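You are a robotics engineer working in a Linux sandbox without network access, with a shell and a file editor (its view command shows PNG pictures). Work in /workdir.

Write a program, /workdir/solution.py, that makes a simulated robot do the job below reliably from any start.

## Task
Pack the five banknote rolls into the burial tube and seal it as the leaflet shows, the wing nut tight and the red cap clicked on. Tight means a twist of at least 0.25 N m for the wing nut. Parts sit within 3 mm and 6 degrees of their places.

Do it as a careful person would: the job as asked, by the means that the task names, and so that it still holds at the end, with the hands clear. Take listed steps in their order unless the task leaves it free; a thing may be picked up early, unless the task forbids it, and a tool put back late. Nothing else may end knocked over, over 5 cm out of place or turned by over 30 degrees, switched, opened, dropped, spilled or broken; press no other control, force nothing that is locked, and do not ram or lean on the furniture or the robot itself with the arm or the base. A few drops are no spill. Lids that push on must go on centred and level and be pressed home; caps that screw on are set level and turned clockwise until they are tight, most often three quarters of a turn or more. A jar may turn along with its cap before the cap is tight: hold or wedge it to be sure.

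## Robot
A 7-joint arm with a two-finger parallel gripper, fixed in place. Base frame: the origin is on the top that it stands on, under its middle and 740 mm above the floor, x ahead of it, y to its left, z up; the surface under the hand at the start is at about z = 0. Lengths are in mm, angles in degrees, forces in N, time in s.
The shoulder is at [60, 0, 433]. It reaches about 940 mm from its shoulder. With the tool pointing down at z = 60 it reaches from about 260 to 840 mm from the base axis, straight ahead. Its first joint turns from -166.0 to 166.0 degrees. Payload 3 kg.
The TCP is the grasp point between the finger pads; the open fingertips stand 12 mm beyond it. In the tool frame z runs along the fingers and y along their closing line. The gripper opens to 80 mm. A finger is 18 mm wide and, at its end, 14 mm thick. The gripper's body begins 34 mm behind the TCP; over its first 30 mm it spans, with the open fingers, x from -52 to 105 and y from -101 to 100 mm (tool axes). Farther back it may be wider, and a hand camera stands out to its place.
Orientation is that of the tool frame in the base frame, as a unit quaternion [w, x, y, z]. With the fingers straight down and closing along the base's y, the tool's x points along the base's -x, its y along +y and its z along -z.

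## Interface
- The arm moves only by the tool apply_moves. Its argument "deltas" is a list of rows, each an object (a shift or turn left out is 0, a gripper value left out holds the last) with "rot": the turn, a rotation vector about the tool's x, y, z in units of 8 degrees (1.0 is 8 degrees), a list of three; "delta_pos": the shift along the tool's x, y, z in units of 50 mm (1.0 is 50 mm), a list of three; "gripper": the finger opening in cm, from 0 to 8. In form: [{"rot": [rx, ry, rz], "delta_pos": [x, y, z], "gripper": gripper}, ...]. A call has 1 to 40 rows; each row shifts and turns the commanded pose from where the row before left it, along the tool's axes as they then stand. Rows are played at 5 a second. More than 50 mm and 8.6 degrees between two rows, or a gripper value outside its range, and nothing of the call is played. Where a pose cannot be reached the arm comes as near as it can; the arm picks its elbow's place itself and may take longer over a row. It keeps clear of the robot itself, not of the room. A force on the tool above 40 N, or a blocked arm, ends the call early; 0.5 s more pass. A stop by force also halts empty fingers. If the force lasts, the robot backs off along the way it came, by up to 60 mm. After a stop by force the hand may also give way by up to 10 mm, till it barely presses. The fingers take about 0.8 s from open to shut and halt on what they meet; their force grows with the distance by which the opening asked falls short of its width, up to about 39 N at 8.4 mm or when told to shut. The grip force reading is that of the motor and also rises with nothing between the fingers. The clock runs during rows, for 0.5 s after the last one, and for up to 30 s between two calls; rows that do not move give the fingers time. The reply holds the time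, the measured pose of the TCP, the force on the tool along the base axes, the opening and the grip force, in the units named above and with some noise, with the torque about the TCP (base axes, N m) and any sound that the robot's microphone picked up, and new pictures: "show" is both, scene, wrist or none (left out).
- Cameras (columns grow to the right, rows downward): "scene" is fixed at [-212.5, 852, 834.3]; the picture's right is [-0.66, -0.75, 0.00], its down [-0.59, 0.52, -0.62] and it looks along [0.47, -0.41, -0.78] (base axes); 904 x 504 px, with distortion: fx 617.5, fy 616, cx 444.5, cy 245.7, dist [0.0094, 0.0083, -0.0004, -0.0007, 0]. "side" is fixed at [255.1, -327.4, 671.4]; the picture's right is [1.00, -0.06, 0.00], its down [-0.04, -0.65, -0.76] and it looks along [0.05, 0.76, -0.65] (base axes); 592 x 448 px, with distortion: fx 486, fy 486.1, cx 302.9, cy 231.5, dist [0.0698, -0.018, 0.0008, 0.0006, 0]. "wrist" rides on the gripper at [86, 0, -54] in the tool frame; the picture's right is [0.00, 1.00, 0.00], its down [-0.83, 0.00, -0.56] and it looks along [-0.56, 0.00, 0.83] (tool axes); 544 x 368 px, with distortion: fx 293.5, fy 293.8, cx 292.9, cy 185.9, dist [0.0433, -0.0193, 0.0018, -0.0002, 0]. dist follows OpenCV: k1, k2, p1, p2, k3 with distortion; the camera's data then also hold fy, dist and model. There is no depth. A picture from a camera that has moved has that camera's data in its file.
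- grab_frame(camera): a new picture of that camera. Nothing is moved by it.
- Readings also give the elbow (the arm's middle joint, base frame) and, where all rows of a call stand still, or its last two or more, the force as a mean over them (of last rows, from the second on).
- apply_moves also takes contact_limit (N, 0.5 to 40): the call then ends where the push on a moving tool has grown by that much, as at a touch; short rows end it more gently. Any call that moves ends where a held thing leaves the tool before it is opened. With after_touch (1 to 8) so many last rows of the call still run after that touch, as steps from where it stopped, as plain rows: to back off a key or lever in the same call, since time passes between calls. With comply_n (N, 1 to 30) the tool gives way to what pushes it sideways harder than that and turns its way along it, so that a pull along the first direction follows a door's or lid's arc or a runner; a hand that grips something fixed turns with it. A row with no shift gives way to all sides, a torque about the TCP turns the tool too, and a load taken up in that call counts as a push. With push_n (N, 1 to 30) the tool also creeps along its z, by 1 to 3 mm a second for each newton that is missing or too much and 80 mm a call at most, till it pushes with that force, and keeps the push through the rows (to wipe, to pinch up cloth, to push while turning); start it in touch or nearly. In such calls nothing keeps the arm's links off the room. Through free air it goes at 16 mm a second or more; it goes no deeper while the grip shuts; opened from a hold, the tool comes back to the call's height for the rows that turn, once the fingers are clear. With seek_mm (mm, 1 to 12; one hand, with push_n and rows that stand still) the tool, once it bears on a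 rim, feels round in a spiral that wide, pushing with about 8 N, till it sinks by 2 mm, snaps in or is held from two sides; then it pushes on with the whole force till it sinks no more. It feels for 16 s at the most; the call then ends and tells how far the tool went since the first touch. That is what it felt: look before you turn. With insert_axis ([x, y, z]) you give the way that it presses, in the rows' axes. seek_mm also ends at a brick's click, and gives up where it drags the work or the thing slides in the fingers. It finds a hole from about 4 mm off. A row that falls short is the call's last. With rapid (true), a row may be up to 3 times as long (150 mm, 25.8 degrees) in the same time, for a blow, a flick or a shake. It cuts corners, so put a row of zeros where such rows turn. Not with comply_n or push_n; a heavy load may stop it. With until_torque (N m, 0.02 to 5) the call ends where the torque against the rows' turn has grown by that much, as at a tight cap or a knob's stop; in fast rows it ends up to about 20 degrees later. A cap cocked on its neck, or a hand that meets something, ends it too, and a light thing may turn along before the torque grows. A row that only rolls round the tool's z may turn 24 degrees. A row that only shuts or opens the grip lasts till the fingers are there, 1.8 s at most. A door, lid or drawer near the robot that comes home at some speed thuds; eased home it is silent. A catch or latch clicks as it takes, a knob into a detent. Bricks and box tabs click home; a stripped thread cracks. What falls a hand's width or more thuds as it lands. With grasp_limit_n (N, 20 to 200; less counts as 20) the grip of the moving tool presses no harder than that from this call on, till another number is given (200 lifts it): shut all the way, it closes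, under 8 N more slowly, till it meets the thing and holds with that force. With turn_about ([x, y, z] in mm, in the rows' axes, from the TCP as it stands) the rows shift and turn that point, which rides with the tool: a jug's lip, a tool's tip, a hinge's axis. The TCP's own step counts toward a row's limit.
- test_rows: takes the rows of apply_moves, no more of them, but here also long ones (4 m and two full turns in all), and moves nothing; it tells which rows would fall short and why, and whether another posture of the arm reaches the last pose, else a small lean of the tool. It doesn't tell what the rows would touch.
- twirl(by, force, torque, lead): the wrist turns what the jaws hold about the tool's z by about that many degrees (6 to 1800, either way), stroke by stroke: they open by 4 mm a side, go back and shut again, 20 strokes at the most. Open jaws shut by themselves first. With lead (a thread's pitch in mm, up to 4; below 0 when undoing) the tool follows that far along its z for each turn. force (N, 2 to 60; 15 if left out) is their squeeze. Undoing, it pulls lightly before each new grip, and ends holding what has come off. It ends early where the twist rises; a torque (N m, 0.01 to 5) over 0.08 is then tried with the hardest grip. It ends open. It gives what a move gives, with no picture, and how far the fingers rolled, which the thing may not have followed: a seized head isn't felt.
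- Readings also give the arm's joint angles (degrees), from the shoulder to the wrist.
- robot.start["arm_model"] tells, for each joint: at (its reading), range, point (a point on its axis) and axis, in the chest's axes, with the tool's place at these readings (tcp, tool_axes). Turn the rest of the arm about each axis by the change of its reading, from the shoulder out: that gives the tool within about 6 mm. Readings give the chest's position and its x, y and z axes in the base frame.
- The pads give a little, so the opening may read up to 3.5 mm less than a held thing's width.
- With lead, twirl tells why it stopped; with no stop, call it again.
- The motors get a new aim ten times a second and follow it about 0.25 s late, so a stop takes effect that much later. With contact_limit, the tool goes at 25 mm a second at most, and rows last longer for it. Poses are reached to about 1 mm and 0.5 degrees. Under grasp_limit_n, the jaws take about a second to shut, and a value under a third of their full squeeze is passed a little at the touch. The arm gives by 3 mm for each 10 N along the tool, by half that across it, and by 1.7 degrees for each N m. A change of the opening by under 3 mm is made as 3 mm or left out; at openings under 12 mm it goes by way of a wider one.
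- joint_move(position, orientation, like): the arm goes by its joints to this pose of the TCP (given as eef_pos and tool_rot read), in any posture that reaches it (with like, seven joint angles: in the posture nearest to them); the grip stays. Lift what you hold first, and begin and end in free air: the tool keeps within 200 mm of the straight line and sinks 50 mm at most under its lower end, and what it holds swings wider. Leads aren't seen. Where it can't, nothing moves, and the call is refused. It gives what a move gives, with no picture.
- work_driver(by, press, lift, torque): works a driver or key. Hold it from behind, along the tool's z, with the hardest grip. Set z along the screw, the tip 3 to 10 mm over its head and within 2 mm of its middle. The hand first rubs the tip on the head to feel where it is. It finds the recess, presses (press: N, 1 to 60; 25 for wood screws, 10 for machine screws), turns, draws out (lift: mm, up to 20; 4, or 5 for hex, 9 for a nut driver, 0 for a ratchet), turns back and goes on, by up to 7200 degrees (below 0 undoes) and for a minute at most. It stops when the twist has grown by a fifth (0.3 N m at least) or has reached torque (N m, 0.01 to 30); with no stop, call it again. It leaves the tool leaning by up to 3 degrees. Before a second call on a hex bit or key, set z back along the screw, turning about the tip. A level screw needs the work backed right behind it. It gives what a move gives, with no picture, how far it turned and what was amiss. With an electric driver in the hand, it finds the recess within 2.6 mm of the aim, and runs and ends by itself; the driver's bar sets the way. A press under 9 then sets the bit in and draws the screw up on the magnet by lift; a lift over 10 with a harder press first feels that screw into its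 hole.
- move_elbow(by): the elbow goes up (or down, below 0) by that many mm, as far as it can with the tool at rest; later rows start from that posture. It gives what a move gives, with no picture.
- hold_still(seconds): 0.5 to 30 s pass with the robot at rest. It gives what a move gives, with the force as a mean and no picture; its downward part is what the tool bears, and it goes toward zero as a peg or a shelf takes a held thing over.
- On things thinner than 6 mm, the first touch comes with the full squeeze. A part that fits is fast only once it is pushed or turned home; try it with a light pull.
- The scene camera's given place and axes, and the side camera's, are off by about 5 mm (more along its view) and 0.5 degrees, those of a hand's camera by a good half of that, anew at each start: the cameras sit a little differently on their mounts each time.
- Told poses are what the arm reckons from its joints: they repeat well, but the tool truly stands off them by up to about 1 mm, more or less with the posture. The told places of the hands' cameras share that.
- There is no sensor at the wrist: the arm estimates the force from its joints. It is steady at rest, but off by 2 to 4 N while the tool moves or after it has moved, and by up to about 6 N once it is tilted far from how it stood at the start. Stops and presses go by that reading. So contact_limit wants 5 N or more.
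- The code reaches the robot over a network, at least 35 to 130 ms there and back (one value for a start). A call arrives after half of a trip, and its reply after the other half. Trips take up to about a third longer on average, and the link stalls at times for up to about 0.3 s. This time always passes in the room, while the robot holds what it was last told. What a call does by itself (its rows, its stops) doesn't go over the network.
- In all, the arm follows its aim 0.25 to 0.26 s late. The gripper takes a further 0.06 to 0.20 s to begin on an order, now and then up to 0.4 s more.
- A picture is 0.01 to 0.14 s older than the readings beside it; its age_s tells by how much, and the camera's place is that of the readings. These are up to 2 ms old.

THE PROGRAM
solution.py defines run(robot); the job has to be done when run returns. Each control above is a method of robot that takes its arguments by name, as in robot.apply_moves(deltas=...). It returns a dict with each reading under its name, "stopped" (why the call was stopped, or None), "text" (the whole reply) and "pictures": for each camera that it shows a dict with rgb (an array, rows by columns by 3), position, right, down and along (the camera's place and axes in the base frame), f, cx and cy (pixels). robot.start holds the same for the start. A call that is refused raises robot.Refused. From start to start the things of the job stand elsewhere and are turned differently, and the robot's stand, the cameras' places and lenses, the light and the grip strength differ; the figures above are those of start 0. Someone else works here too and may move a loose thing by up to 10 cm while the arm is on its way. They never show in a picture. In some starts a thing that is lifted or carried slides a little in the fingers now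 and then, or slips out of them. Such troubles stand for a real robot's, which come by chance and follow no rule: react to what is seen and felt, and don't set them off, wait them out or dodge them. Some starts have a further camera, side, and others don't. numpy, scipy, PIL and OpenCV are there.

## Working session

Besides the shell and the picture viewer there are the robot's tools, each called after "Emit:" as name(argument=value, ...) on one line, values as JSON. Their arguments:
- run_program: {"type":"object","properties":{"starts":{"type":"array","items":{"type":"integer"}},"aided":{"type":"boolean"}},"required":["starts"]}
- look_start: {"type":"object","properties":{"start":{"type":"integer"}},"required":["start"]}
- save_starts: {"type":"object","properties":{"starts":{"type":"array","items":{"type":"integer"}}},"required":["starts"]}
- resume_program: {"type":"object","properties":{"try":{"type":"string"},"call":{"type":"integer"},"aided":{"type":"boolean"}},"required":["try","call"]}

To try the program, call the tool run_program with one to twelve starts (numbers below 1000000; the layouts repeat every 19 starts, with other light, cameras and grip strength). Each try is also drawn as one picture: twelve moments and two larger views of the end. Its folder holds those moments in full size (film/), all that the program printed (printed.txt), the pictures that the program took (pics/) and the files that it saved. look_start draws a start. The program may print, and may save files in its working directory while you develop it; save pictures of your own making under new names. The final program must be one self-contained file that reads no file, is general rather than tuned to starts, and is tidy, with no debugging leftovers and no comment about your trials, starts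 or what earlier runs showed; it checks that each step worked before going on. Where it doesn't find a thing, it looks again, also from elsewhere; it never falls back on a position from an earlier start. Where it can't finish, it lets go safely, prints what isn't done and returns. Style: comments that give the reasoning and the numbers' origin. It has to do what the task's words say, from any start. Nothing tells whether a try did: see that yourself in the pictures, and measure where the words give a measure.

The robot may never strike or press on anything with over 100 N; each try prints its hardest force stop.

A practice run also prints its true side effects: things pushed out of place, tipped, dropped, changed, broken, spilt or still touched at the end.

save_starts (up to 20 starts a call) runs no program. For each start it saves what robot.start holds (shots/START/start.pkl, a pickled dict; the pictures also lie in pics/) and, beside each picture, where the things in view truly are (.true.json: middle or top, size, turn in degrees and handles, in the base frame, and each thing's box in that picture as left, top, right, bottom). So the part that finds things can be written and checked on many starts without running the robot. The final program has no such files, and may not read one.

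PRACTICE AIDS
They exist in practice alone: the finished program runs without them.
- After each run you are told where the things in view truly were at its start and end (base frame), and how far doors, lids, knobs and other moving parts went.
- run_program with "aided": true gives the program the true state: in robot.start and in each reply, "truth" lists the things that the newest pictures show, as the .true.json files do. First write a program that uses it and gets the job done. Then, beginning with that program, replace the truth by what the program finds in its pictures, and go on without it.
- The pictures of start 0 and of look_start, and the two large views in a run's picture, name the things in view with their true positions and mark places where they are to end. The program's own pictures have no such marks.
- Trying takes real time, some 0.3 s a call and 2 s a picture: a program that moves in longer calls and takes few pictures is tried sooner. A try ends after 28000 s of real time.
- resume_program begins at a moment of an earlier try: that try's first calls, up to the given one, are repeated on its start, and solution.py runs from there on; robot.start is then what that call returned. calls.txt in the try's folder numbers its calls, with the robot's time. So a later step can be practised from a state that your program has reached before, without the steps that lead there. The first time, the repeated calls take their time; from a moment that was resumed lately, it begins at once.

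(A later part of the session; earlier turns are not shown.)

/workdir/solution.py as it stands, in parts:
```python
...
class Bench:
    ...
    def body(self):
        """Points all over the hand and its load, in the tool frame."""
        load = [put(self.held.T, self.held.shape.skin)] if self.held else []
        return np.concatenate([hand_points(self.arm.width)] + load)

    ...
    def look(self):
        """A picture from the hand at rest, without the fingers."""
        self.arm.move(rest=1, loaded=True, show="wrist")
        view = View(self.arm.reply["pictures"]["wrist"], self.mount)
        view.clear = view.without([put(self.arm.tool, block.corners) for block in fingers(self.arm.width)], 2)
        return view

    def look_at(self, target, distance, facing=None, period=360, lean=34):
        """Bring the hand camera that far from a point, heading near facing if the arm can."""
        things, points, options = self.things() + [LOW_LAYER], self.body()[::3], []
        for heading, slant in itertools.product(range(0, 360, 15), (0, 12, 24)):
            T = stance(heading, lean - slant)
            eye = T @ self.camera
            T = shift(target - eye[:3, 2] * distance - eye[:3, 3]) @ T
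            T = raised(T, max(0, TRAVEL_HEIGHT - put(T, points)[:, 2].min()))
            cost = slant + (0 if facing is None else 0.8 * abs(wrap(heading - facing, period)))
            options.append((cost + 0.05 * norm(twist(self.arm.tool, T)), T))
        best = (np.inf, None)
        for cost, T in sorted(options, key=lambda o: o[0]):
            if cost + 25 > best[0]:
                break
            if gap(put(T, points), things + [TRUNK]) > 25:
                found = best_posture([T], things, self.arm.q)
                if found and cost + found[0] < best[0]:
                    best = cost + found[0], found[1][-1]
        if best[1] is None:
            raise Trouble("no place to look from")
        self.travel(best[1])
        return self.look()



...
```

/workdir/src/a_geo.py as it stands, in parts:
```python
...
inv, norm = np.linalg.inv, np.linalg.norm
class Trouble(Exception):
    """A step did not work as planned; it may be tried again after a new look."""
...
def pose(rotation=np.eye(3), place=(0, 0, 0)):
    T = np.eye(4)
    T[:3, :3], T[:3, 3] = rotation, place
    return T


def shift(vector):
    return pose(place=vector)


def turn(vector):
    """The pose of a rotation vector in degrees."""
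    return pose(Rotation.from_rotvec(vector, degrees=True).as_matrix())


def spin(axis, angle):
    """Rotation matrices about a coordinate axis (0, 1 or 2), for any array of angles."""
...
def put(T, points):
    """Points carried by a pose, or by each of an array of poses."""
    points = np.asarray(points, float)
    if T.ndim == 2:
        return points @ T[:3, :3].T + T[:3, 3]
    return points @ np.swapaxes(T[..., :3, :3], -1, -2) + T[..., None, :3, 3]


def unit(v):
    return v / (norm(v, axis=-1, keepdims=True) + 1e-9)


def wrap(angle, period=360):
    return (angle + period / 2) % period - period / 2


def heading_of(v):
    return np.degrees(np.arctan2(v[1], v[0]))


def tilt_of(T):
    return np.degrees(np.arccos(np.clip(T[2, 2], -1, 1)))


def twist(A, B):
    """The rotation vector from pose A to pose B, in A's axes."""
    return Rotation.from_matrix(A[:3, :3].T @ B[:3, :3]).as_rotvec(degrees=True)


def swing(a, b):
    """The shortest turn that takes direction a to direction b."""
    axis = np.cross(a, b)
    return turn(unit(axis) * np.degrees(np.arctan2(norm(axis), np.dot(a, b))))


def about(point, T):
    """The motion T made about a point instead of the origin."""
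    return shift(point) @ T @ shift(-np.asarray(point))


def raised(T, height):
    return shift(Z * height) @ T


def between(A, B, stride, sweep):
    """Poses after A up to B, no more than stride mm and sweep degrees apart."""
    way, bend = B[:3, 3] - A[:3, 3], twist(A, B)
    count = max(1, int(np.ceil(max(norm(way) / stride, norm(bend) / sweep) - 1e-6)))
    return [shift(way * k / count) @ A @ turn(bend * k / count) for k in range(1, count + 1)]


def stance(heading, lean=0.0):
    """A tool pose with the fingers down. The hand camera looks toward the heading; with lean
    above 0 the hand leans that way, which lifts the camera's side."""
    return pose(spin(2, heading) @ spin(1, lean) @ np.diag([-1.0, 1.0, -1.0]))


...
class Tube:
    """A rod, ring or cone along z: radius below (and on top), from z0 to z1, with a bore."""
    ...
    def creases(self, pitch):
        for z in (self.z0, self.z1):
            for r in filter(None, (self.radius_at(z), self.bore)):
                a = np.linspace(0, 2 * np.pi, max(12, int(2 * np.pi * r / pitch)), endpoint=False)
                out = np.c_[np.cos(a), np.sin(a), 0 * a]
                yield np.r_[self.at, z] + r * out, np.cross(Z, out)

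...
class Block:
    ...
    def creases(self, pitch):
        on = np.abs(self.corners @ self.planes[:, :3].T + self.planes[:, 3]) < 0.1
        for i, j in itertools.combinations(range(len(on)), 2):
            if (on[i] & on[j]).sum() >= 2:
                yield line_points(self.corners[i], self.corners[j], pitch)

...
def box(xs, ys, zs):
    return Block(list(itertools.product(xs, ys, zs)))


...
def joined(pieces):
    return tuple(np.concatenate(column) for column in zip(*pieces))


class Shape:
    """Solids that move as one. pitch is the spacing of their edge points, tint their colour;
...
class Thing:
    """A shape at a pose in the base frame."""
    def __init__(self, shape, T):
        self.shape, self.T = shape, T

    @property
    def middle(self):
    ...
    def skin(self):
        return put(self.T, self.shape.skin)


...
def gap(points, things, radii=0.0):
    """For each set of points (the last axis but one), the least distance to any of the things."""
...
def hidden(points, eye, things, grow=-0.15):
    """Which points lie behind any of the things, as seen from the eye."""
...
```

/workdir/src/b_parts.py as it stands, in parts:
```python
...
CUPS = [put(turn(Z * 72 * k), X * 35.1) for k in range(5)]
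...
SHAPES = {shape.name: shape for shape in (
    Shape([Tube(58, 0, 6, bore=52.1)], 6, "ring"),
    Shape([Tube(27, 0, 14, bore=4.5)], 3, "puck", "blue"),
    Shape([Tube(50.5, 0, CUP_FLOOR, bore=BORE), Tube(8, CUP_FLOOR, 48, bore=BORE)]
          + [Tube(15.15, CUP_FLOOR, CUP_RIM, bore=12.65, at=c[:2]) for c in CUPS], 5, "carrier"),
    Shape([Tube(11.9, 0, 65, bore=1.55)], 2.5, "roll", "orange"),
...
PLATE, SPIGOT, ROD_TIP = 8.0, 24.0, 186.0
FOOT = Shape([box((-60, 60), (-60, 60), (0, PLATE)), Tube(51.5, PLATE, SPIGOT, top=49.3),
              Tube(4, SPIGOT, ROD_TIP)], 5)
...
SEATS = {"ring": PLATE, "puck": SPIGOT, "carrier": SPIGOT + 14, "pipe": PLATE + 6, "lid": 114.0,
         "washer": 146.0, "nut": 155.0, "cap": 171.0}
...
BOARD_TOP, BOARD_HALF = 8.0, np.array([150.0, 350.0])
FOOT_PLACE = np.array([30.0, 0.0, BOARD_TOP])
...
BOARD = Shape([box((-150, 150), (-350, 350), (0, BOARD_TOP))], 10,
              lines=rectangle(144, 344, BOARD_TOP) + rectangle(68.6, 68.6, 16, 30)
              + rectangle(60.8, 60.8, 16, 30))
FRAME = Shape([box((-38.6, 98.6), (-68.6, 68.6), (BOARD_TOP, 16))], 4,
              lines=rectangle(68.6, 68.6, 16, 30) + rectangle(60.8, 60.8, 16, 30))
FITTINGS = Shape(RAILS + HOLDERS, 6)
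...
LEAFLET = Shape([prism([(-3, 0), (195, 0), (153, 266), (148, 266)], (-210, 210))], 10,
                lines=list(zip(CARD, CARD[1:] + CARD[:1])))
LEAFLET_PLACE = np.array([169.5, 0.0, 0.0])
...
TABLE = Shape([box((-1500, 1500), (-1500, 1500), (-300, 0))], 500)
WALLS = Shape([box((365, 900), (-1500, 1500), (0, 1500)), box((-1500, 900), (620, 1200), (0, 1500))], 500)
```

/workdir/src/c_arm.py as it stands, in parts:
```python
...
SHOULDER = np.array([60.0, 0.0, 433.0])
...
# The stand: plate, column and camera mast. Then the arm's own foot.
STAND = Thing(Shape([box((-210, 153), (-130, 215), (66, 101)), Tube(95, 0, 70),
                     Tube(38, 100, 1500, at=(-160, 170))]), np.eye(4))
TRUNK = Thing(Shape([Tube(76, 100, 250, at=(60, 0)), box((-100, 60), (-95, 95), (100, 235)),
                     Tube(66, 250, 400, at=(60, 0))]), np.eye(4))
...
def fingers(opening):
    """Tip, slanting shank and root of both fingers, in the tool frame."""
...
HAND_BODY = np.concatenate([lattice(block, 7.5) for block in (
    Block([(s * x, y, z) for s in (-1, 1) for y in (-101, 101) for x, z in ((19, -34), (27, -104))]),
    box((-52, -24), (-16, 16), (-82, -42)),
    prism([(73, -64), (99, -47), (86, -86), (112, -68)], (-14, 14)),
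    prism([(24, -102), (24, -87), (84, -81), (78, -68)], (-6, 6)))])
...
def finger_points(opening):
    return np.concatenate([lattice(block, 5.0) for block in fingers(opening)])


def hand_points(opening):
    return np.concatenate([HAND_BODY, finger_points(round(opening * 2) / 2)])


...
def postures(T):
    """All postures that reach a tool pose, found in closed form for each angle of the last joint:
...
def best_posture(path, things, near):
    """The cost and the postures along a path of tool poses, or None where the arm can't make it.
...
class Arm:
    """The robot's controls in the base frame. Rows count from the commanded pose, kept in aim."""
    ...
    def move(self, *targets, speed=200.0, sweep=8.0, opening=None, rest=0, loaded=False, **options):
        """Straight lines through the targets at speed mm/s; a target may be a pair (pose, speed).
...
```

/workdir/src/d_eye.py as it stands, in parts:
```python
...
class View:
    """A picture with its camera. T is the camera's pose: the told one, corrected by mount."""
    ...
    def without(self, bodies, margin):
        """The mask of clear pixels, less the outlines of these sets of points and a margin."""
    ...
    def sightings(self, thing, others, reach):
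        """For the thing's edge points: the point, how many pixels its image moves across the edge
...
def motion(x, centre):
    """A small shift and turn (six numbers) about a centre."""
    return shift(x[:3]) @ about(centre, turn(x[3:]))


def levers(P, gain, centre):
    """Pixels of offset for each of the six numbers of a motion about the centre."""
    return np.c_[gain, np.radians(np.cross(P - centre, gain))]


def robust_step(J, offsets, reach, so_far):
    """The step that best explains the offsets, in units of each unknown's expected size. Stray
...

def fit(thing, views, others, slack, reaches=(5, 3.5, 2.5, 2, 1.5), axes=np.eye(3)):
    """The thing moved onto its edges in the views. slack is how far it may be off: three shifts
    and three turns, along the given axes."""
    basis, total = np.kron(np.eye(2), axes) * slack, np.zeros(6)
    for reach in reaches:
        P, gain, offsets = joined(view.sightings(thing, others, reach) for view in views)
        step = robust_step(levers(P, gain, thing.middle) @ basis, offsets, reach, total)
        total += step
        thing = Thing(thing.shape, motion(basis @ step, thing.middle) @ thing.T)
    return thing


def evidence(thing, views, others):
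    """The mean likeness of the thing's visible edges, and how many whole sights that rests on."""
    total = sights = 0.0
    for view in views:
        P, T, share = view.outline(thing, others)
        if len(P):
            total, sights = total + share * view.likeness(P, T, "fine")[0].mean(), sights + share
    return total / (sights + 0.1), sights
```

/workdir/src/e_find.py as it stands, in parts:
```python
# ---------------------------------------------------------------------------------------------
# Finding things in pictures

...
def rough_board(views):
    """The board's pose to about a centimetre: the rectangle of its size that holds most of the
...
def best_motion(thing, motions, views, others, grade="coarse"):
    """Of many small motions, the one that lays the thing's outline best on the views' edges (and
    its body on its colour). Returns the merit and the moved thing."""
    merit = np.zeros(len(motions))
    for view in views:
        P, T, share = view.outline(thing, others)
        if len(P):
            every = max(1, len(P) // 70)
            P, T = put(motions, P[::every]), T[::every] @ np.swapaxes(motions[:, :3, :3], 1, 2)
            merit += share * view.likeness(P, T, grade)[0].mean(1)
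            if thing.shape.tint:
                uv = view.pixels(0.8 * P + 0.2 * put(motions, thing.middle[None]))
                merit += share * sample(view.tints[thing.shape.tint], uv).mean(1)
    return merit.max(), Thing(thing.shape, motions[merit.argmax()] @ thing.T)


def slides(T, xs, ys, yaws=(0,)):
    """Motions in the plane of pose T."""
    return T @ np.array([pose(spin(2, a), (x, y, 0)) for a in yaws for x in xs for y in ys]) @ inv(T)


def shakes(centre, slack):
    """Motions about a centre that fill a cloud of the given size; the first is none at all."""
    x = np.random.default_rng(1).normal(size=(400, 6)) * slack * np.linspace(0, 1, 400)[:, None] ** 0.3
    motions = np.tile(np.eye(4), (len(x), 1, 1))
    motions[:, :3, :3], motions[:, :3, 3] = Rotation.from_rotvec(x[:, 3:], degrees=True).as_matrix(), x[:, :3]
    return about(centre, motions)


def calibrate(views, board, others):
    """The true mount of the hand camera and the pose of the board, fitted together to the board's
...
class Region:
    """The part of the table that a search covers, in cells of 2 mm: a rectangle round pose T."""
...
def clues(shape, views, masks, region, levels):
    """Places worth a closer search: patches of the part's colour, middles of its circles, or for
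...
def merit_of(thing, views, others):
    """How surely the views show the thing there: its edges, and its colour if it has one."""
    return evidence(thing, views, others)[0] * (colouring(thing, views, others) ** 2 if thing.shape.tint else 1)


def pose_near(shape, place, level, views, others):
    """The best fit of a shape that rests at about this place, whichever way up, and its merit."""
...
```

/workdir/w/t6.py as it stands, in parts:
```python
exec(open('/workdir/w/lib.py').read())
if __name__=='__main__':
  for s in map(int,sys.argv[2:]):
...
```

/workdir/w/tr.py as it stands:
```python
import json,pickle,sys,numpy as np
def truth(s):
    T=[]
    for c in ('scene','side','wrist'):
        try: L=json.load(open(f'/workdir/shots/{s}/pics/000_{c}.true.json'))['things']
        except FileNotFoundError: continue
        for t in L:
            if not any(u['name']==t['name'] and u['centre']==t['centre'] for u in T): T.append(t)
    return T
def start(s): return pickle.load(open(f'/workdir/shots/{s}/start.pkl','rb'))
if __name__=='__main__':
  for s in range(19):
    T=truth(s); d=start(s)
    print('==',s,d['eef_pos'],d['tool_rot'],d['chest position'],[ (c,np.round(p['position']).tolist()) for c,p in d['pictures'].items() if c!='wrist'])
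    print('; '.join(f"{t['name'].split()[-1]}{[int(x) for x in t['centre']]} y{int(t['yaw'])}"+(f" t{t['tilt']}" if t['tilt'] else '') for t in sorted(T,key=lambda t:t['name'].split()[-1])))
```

View /workdir/w/m.png

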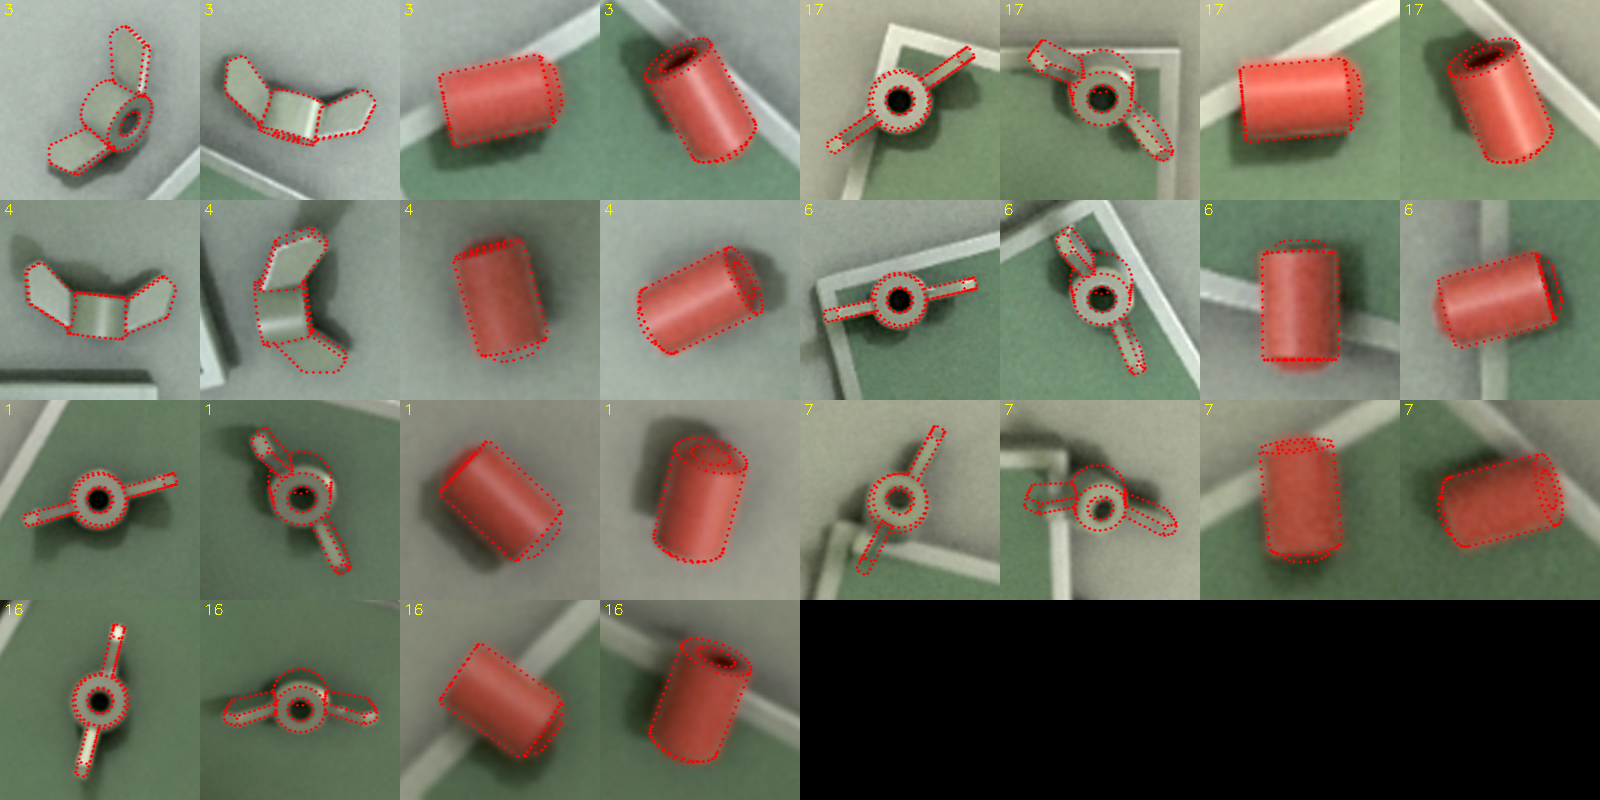

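```bash
cd /workdir; python3 - <<'E'
s=open('src/d_eye.py').read()
a=s.index('def fit('); b=s.index('def evidence(')
s=s[:a]+'''def correction(things, views, others, slack, reaches=(5, 3.5, 2.5, 2, 1.5), axes=np.eye(3)):
    """The motion that brings things, moved as one, onto their edges in the views. slack is how
    far the first of them may be off: three shifts and three turns, along the given axes."""
    basis, total, moved = np.kron(np.eye(2), axes) * slack, np.zeros(6), np.eye(4)
    for reach in reaches:
        now = [thing.moved(moved) for thing in things]
        P, gain, offsets = joined(view.sightings(thing, others + [t for t in now if t is not thing], reach)
                                  for view in views for thing in now)
        step = robust_step(levers(P, gain, now[0].middle) @ basis, offsets, reach, total)
        total += step
        moved = motion(basis @ step, now[0].middle) @ moved
    return moved


def fit(thing, *arguments, **options):
    return thing.moved(correction([thing], *arguments, **options))


'''+s[b:]
open('src/d_eye.py','w').write(s)
s=open('src/a_geo.py').read()
s=s.replace('''        self.shape, self.T = shape, T

''','''        self.shape, self.T, self.name = shape, T, shape.name

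    def moved(self, motion):
        return Thing(self.shape, motion @ self.T)

''')
open('src/a_geo.py','w').write(s)
s=open('src/e_find.py').read()
s=s.replace("Thing(thing.shape, motions[merit.argmax()] @ thing.T)","thing.moved(motions[merit.argmax()])")
s=s.replace('''def shakes(centre, slack):
    """Motions about a centre that fill a cloud of the given size; the first is none at all."""''','''def shakes(centre, slack, axes=np.eye(3)):
    """Motions about a centre that fill a cloud of the given size; the first is none at all."""''')
s=s.replace('''    motions = np.tile(np.eye(4), (len(x), 1, 1))
''','''    x, motions = x @ np.kron(np.eye(2), axes).T, np.tile(np.eye(4), (len(x), 1, 1))
''')
open('src/e_find.py','w').write(s)
s=open('src/c_arm.py').read()
s=s.replace('''STAND = Thing(Shape([box((-210, 153), (-130, 215), (66, 101)), Tube(95, 0, 70),
                     Tube(38, 100, 1500, at=(-160, 170))]), np.eye(4))''','''STAND = Thing(Shape([box((-210, 153), (-130, 215), (66, 101)), Tube(95, 0, 70),
                     Tube(38, 100, 1500, at=(-160, 170))], 40), np.eye(4))''')
open('src/c_arm.py','w').write(s)
E
cat > src/f_bench.py <<'E'

# ---------------------------------------------------------------------------------------------
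# The bench: what is where, and the looks that keep this up to date

# Joint moves keep above this layer, so they clear even things that were moved unseen: with the
# route's margin it is as high as the pipe, the tallest loose thing.
LOW_LAYER = Thing(Shape([box((-1500, 1500), (-1500, 1500), (-300, 102))], 500), np.eye(4))
TRAVEL_HEIGHT = 135.0

# The parts, easiest to find first, so that each masks its edges for the harder ones.
KIT = ["pipe", "lid", "carrier", "ring", "puck"] + ["roll"] * 5 + ["cap", "washer", "nut"]

# The least merit of a find: between that of true finds (0.4 to 0.7, less for the nut and the thin
# ring) and that of the best chance match.
SURE = {"lid": 0.36, "washer": 0.32, "pipe": 0.33, "carrier": 0.3, "ring": 0.27, "nut": 0.27}


def sure(name):
    return SURE.get(name, 0.2)


class Bench:
    def __init__(self, robot):
        self.robot, self.arm = robot, Arm(robot)
        self.mount = np.eye(4)
        self.camera = inv(self.arm.tool) @ View(robot.start["pictures"]["wrist"]).told
        self.loose, self.built = [], []
        self.held = None        # the thing in the hand, posed in the tool frame

    def lay_out(self, board):
        self.board, self.table = Thing(BOARD, board), Thing(TABLE, np.eye(4))
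        self.frame, self.fittings, self.walls = (Thing(s, board) for s in (FRAME, FITTINGS, WALLS))
        self.foot = Thing(FOOT, board @ shift(FOOT_PLACE))
        self.leaflet = Thing(LEAFLET, board @ shift(LEAFLET_PLACE))
        self.heading = heading_of(board[:, 0])

    def things(self, *but):
        every = [self.table, self.board, self.frame, self.fittings, self.walls, self.foot, self.leaflet, STAND]
        return [t for t in every + self.built + self.loose if not any(t is b for b in but)]

    def screens(self, *but):
        """What may hide a part from the camera."""
        load = [self.held.moved(self.arm.tool)] if self.held else []
        return self.things(self.table, self.board, self.frame, self.walls, *but) + load

    def level(self, place):
        return BOARD_TOP if (np.abs(put(inv(self.board.T), place)[:2]) < BOARD_HALF).all() else 0.0

    def body(self):
        """Points all over the hand and its load, in the tool frame."""
        return np.concatenate([hand_points(self.arm.width)[::3]] + ([self.held.skin] if self.held else []))

    def replace(self, old, new):
        self.loose = [t for t in self.loose if t is not old] + [new]
        return new

    # -- Looking

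    def travel(self, q):
        self.arm.travel(q, self.things() + [LOW_LAYER], self.body())

    def look(self, **options):
        """A picture from the hand at rest, without the fingers."""
        self.arm.move(rest=1, loaded=True, show="wrist", **options)
        view = View(self.arm.reply["pictures"]["wrist"], self.mount)
        view.clear = view.without([put(self.arm.tool, block.corners) for block in fingers(self.arm.width)], 2)
        return view

    def look_at(self, target, distance, facing=None, period=360, lean=34, care=0.8):
        """A picture from that far off a point, heading near facing and leaning near lean (34 looks
        straight down) as far as the arm can. care is the cost of a degree of heading."""
        things, points, options = self.things() + [LOW_LAYER], self.body(), []
        for heading, slant in itertools.product(range(0, 360, 15), (0, 12, 24, 40)):
            T = stance(heading, lean - slant)
            eye = T @ self.camera
            T = shift(target - eye[:3, 2] * distance - eye[:3, 3]) @ T
            T = raised(T, max(0, TRAVEL_HEIGHT - put(T, points)[:, 2].min()))
            cost = slant + (0 if facing is None else care * abs(wrap(heading - facing, period)))
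            cost += 60 * hidden(target[None] + 10 * Z, put(T, self.camera[:3, 3]), [STAND, TRUNK, self.leaflet])[0]
            options.append((cost + 0.05 * norm(twist(self.arm.tool, T)), T))
        best = (np.inf, None)
        for cost, T in sorted(options, key=lambda o: o[0]):
            if cost < best[0] and gap(put(T, points), things + [TRUNK]) > 25:
                found = best_posture([T], things, self.arm.q)
                if found and cost + found[0] < best[0]:
                    best = cost + found[0], found[1][-1]
        if best[1] is None:
            raise Trouble("no place to look from")
        self.travel(best[1])
        return self.look()

    def sweep(self, x=0.0, facing=0.0):
        """Pictures from above all along the board, each overlapping half of the last."""
        ys = np.linspace(-380, 380, 5) * (-1 if put(inv(self.board.T), self.arm.tool[:3, 3])[1] > 0 else 1)
        views = []
        for y in ys:
            try:
                views.append(self.look_at(put(self.board.T, [x, y, 0]), 420, self.heading + facing, 180))
            except Trouble as trouble:
                print(f"One place was not looked at: {trouble}.")
        return views

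    def survey(self):
        """Find the board, calibrate the hand camera on it, and find the leaflet and the parts."""
        views = [View(picture) for picture in self.robot.start["pictures"].values()]
        for bearing in (0, -50, 50, -100, 100, None):
            board = rough_board(views)
            if board is not None:
                break
            if bearing is None:
                raise Trouble("the green board is nowhere to be seen")
            self.lay_out(shift([5000, 0, 0]))       # nothing is known: only the stand is in the way
            views.append(self.look_at(SHOULDER * [1, 1, 0] + spin(2, bearing) @ X * 380, 520))
        for _ in range(3):
            self.lay_out(board)
            views = self.sweep()
            board = rough_board(views)
            if board is None:
                break
            steps = np.arange(-21, 22, 3)
            board = best_motion(Thing(BOARD, board), slides(board, steps, steps, np.arange(-3, 3.1, 0.75)), views, [])[1].T
            self.lay_out(board)
            self.find_leaflet(views)
            # Views from three sides tell the camera's own offset from the board's.
            views += [self.look_at(self.foot.middle - 40 * Z, 290, self.heading + side, lean=22) for side in (-90, 0, 90)]
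            self.mount, board, miss = calibrate(views, board, [STAND])
            self.lay_out(board)
            if miss < 0.5 and evidence(self.frame, views, [])[0] > 0.3:
                self.find_leaflet(views)
                self.foot = fit(self.foot, views[-3:], [], [0.6, 0.6, 0, 0, 0, 0], (2, 1.5))
                self.stock(views)
                return
        raise Trouble("the board and the foot could not be made out")

    def find_leaflet(self, views):
        motions = slides(self.leaflet.T, range(-12, 40, 4), range(-110, 111, 4), range(-8, 9, 2))
        self.leaflet = fit(best_motion(self.leaflet, motions, views, [])[1], views, [], [5, 5, 0, 0, 0, 2])

    # -- Finding

    def search(self, name, views, near=None, but=()):
        """Candidates (merit, thing) for a part that is not among the known ones, best first."""
        shape, others = SHAPES[name], self.screens(*but)
        region = Region(self.board.T, 340, 560) if near is None else Region(shift(near * [1, 1, 0]), 150, 150)
        bodies = [t.skin for t in others if t is not self.fittings and t is not STAND]
        if name in ("nut", "washer"):
            bodies += [put(self.board.T, joined(s.creases(20))[0]) for s in FITTINGS.solids + FRAME.solids]
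        masks, found = [view.without(bodies, 3) for view in views], []
        for place in clues(shape, views, masks, region, (14, 6) if name == "ring" else (8, 0)):
            if np.abs(put(inv(self.board.T), place)[1]) < 570 and gap(place[None] + 20 * Z, [self.walls]) > 0:
                merit, thing = pose_near(shape, place, self.level(place) + 3 * (name == "ring"), views, others)
                solid = [t for t in others if t is not self.fittings or name in ("nut", "washer")]
                if gap(thing.middle[None], solid) > 5 and gap(thing.skin, solid) > -4:
                    found.append((merit, self.settled(thing, views, others)))
        return sorted(found, key=lambda f: -f[0])

    def settled(self, thing, views, others):
        """A thing that is nearly flat on the board, the table or the rails, made to rest there:
        that is surer than the pictures' idea of its height and tilt."""
        tilt, up = tilt_of(thing.T), thing.T[:3, 2]
        for rest in {"nut": (0, 90), "roll": (0, 90, 180), "cap": (0, 90, 180)}.get(thing.name, (0, 180)):
            flat = np.sin(np.radians(rest)) * unit(up * [1, 1, 0]) + np.cos(np.radians(rest)) * Z
            trial = thing.moved(about(thing.middle, swing(up, flat)))
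            for level in (0, BOARD_TOP) + (14,) * (thing.name == "ring"):
                drop = trial.skin[:, 2].min() - level - (self.board.T[2, 3] if level else 0)
                if abs(tilt - rest) < (9 if thing.shape.radius < 30 else 4) and abs(drop) < 3:
                    return fit(trial.moved(shift(-Z * drop)), views, others, [2, 2, 0, 0, 0, 4], (2, 1.5))
        return thing

    def stock(self, views):
        """Take stock of all loose parts anew."""
        self.loose, wanted = [], list(KIT)
        for thing in self.built:
            wanted.remove(thing.name)
        for name in dict.fromkeys(wanted):
            count = wanted.count(name)
            for _ in range(min(count, 3)):
                for merit, thing in self.search(name, views) if count else ():
                    # The small parts are only guesses for now; they get a close look in their turn.
                    least = sure(name) * (0.5 if thing.shape.radius < 30 else 1)
                    if count and merit > least and gap(thing.skin, self.loose) > -4 and gap(thing.middle[None], self.loose) > 5:
                        self.loose.append(thing)
                        count -= 1

    def review(self, view):
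        """Someone may have moved a thing: look nearby for those that this picture should show
        and does not."""
        for thing in list(self.loose):
            others = self.screens(thing)
            if evidence(thing, [view], others)[1] > 0.75 and merit_of(thing, [view], others) < 0.5 * sure(thing.name):
                merit, found = (self.search(thing.name, [view], thing.middle, [thing]) or [(0, None)])[0]
                if merit > sure(thing.name):
                    self.replace(thing, found)

E
cat > src/g_plan.py <<'E'

# ---------------------------------------------------------------------------------------------
# Ways to hold the parts, and the choice among them

PAD = 4.3       # the middle of the 18 x 15.5 mm pads lies this far beyond the TCP


def pad_drop(lean):
    """How far the pads' lowest corner is under their middle."""
    return 7.75 * np.cos(np.radians(lean)) + 9 * abs(np.sin(np.radians(lean)))


class Hold:
    """The tool's pose in a part's frame, with the pads' middle at pad. The part is width wide
    there; the jaws come and go with spare mm more."""

    def __init__(self, pad, lean, width, spare, heading=0, cost=0.0):
        self.T = shift(pad) @ stance(heading, lean) @ shift(-Z * PAD)
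        self.lean, self.width, self.spare, self.cost = lean, width, spare, cost


# With the fingers straight down the rod would strike the palm long before the big parts are home.
# Leaning by about 40 degrees lets it pass between the palm and the camera. Lying parts are taken
# with the hand leaning one way, so that it leans the other way once they stand.
STEEP = (38, 43, 47)
HOLDS = {
    "ring": [Hold((0, y, pad_drop(a) - 2), a, 6, 16) for a in STEEP for y in (-55, 55)],
    "puck": [Hold((2, 0, pad_drop(a) + 2), a, 54, 16) for a in STEEP],
    "carrier": [Hold((1, 0, 42), a, 16, 14, heading) for a in STEEP[:2] for heading in range(0, 72, 12)],
    "roll": [Hold((2 * np.sign(a), 0, 57 if abs(a) < 40 else 52), a, 24, 13, cost=0.2 * abs(a))
             for a in (0, 12, -12, 24, -28, -43, -52, 62)],
    "pipe": [Hold((0, y, 104), a, 3, 16) for a in STEEP[:2] for y in (-53.6, 53.6)],
    "lid": [Hold((1, 0, pad_drop(a) + 18), a, 41, 14) for a in STEEP[:2]],
    "washer": [Hold((0, 0, pad_drop(a) + 1.6), a, 30, 14, cost=0.5 * abs(a)) for a in (0, 10, -10, 20, -20, 30)],
    "nut": [Hold((0, 0, pad_drop(0) + 1.6), 0, 18, 14)],
    "cap": [Hold((6 * np.sign(a), 0, 15), a, 15, 14, cost=0.3 * abs(a)) for a in (-43, -50, -58, 62, 70)]
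    + [Hold((0, 0, 20), 0, 15, 14)],
}
SYMMETRY = {"carrier": 72, "nut": 180}      # all others are round; they are tried every 10 degrees


class Goal:
    """A pose for a part. The part goes in straight down through its last depth mm, and is let go
    between fall[0] and fall[1] mm above the pose."""

    def __init__(self, T, depth=0.0, fall=(0.0, 0.0), cost=0.0, peek=False):
        self.T, self.depth, self.fall, self.cost, self.peek = T, depth, fall, cost, peek


class Berth:
    """Where the hand takes or leaves a part: tool poses at the part, straight above it (top) and
    where the joint move ends (gate), with the posture there."""

    def __init__(self, cost, goal, turned_by, tool, top, gate, q):
        self.cost, self.goal, self.turned_by = cost, goal, turned_by
        self.tool, self.top, self.gate, self.q = tool, top, gate, q


def room(tools, opening, things):
    """The gap that hand poses leave. The body needs 2.5 mm more than the fingers, being farther
    from the camera; table and board are so well known that fingertips may come 3 mm nearer."""
    floors = [t for t in things if t.shape in (TABLE, BOARD)]
    tips = put(tools, finger_points(opening))
    return np.min([gap(put(tools, HAND_BODY), things) - 2.5, gap(tips, floors) * 3,
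                   gap(tips, [t for t in things if t not in floors])], axis=0)


TIGHT = 1.5     # the least room to plan with: the arm is true to about 1 mm


def lowest_lift(tools, opening, things, fall):
    """For each hand pose, the least lift within fall that leaves room, and the room there. Things
    stand on the table, so room only grows with the lift."""
    def lifted(heights):
        return room(tools + heights[:, None, None] * (shift(Z) - np.eye(4)), opening, things)

    low, high = (np.full(len(tools), float(h)) for h in fall)
    high = np.where(lifted(low) >= TIGHT + 0.5, low, high)
    while (high - low).max() > 1:
        middle = (low + high) / 2
        good = lifted(middle) >= TIGHT + 0.5
        low, high = np.where(good, low, middle), np.where(good, middle, high)
    return high, lifted(high + 3 * (high > fall[0]))


def aloft(tool, points, things):
    """The hand pose raised till the points are at travel height and well clear of all."""
    tool = raised(tool, max(20, TRAVEL_HEIGHT - put(tool, points)[:, 2].min()))
    for _ in range(14):
        if gap(put(tool, points), things) > 20:
            break
        tool = raised(tool, 12)
    return tool


def best_berth(shape, hold, goals, things, near, taken=None):
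    """The best way to have the hand at one of the goals with this hold, or None. taken is the part
    itself where it is still to be taken."""
    opening = hold.width + (hold.spare if taken else 8)
    turns, options = [turn(Z * a) for a in range(0, 360, SYMMETRY.get(shape.name, 10))], []
    for goal in goals:
        tools = goal.T @ np.array(turns) @ hold.T
        keep = np.flatnonzero((tools[:, 2, 2] < -0.15) & (np.abs(tools[:, 2, 1]) < 0.37))     # jaws about level
        if len(keep):
            keep = keep[room(shift(Z * goal.fall[1]) @ tools[keep], opening, things) >= TIGHT]
        if len(keep):
            lifts, rooms = lowest_lift(tools[keep], opening, things, goal.fall)
            costs = goal.cost + 0.5 * lifts + 8 * np.clip(4.5 - rooms, 0, None) + 60 * np.abs(tools[keep, 2, 1])
            options += [(cost, goal, turns[k], raised(tools[k], lift)) for cost, k, lift in zip(costs, keep, lifts)]
    points = np.concatenate([hand_points(80)[::3], put(inv(hold.T), shape.skin)])
    best = None
    for cost, goal, turned_by, tool in sorted(options, key=lambda o: o[0]):
        if best and cost + 10 > best.cost:
            break
        if not len(postures(tool)):
            continue
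        top = aloft(raised(goal.T @ turned_by @ hold.T, goal.depth), points, things)
        way = np.array(between(tool, top, 15, 10))
        if room(way, opening, things).min() < TIGHT or taken and room(way[:4], opening, [taken]).min() < 1:
            continue
        # From beside the rod the camera sees its tip, which the part hides from straight above.
        ahead = unit((tool[:3, 3] - put(tool, X)) * [1, 1, 0])
        gate = shift(ahead * (shape.high[0] + 30) * (goal.peek and hold.lean > -20)) @ top
        found = best_posture([tool, top, gate], things, near) if gap(put(gate, points), things + [TRUNK]) > 12 else None
        if found and (best is None or cost + found[0] < best.cost):
            best = Berth(cost + found[0], goal, turned_by, tool, top, gate, found[1][-1])
    return best


def best_transfer(thing, goals, things, near, holds=None):
    """The best hold with its berths for taking the thing and for leaving it at a goal, or None."""
    best = None
    for hold in holds or HOLDS[thing.name]:
        take = best_berth(thing.shape, hold, [Goal(thing.T)], things, near, thing)
        if take and (best is None or hold.cost + take.cost < best[0]):
            leave = best_berth(thing.shape, hold, goals, things, take.q)
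            if leave and (best is None or hold.cost + take.cost + leave.cost < best[0]):
                best = hold.cost + take.cost + leave.cost, hold, take, leave
    return best and best[1:]

E
cat > w/t9.py <<'E'
exec(open('/workdir/w/lib.py').read())
def bench(s):
    class R: start=tr.start(s)
    b=Bench(R); T=tr.truth(s)
    f=[t for t in T if 'foot' in t['name']][0]; b.lay_out(pose(spin(2,f['yaw']+90),f['centre'][:2]+[0])@shift([-30,0,0]))
    for t in T:
        n=t['name'].split()[-1]
        if n in SHAPES:
            R_=spin(2,t['yaw']+90*(n=='carrier'))@spin(0,-t['tilt'] if t['tilt']>45 else 0); sh=SHAPES[n]
            th=Thing(sh,pose(R_,t['centre']-R_@sh.middle)); lo=th.skin[:,2].min()
            b.loose.append(th.moved(shift(Z*(min((0,8,14),key=lambda z:abs(z-lo))-lo))))
    return b
if __name__=='__main__':
  FALL=dict(ring=25,puck=80,carrier=30)
  for s in map(int,sys.argv[1:]):
    b=bench(s); o=f'{s}: '
    for name in ['ring','puck','carrier']+['roll']*5+['pipe','lid','washer','nut','cap']:
        C=[t for t in b.loose if t.name==name]
        if not C: continue
        th=max(C,key=lambda t:tilt_of(t.T)); t0=time.time()
        if name=='roll':
            car=b.built[2]; goals=[Goal(car.T@shift(c+Z*4),18,(0,11)) for c in CUPS if gap(put(car.T,c+Z*30)[None],b.built[3:])>0]
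        else: goals=[Goal(b.foot.T@turn(Z*a)@shift(Z*SEATS[name]),ROD_TIP-SEATS[name],(0,FALL.get(name,3)),peek=True) for a in (range(0,180,15) if name=='nut' else [0])]
        p=best_transfer(th,goals,b.things(th),b.arm.q); b.loose.remove(th)
        if p:
            h,a,l=p; b.built.append(Thing(th.shape,l.goal.T)); fall=(l.tool@inv(h.T))[2,3]-l.goal.T[2,3]
            o+=f'{name}{"L"*int(tilt_of(th.T)>45)} {h.lean} c{a.cost:.0f}/{l.cost:.0f} f{fall:.0f} {time.time()-t0:.0f}s; '
        else: b.built.append(Thing(th.shape,goals[0].T)); o+=f'{name}{"L"*int(tilt_of(th.T)>45)} NONE; '
    print(o,flush=True)
E
export OMP_NUM_THREADS=1 OPENBLAS_NUM_THREADS=1; (python3 w/t9.py 4 0 1 & python3 w/t9.py 3 5 13; wait)
```

```text
4: ring 38 c23/38 f20 2s; puck NONE; carrier 43 c9/16 f10 2s; rollL 62 c27/25 f-0 1s; rollL 62 c35/28 f-0 1s; roll 12 c10/15 f2 6s; roll 12 c9/18 f2 6s; roll 12 c10/20 f2 8s; pipe 43 c11/9 f0 3s; lid 43 c12/10 f0 2s; washer 20 c13/36 f0 7s; nutL NONE; capL -50 c59/34 f0 2s; 
3: ring 43 c13/20 f20 2s; puck NONE; carrier 43 c7/16 f10 1s; rollL 62 c45/25 f-0 3s; roll 12 c10/17 f2 7s; roll 12 c8/18 f2 7s; roll 12 c9/19 f2 7s; roll 12 c8/19 f2 7s; pipe 43 c12/7 f0 3s; lid 43 c16/11 f0 2s; washer 20 c19/36 f0 7s; nutL NONE; capL -50 c26/25 f0 2s; 
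0: ring 38 c28/39 f20 1s; puck 43 c31/42 f53 4s; carrier 43 c21/10 f10 2s; rollL NONE; rollL NONE; roll -12 c19/27 f0 7s; roll -12 c17/24 f0 8s; roll -12 c15/21 f0 9s; pipe 43 c11/12 f3 8s; lid 38 c10/21 f0 3s; washer 10 c14/31 f0 8s; nut 0 c55/25 f1 0s; capL -43 c27/26 f0 3s; 
5: ring 43 c32/23 f20 1s; puck NONE; carrier 43 c11/19 f10 2s; rollL NONE; rollL NONE; roll 12 c12/14 f2 6s; roll 12 c10/20 f2 10s; roll 12 c10/17 f2 10s; pipe 43 c21/5 f0 4s; lid 43 c24/9 f0 2s; washer 20 c29/31 f0 7s; nut 0 c25/77 f1 0s; capL -50 c30/22 f0 2s; 
1: ring 38 c32/40 f20 4s; puck 38 c56/38 f54 2s; carrier 43 c16/18 f11 2s; rollL NONE; rollL NONE; roll 12 c16/15 f1 12s; roll 12 c18/17 f1 13s; pipe 43 c12/7 f0 4s; lid 43 c11/10 f0 2s; washer 20 c12/32 f0 6s; nut 0 c10/58 f1 0s; capL 70 c16/30 f0 2s; 
13: ring 43 c41/27 f20 3s; puck 38 c30/38 f54 3s; carrier 43 c22/18 f10 2s; rollL NONE; rollL NONE; roll 12 c9/14 f0 6s; roll 12 c10/15 f0 8s; roll 24 c9/16 f0 11s; pipe 43 c19/9 f0 4s; lid 43 c20/9 f0 2s; washer 10 c21/34 f0 7s; nut 0 c20/25 f1 0s; capL -58 c30/18 f0 1s; 
```

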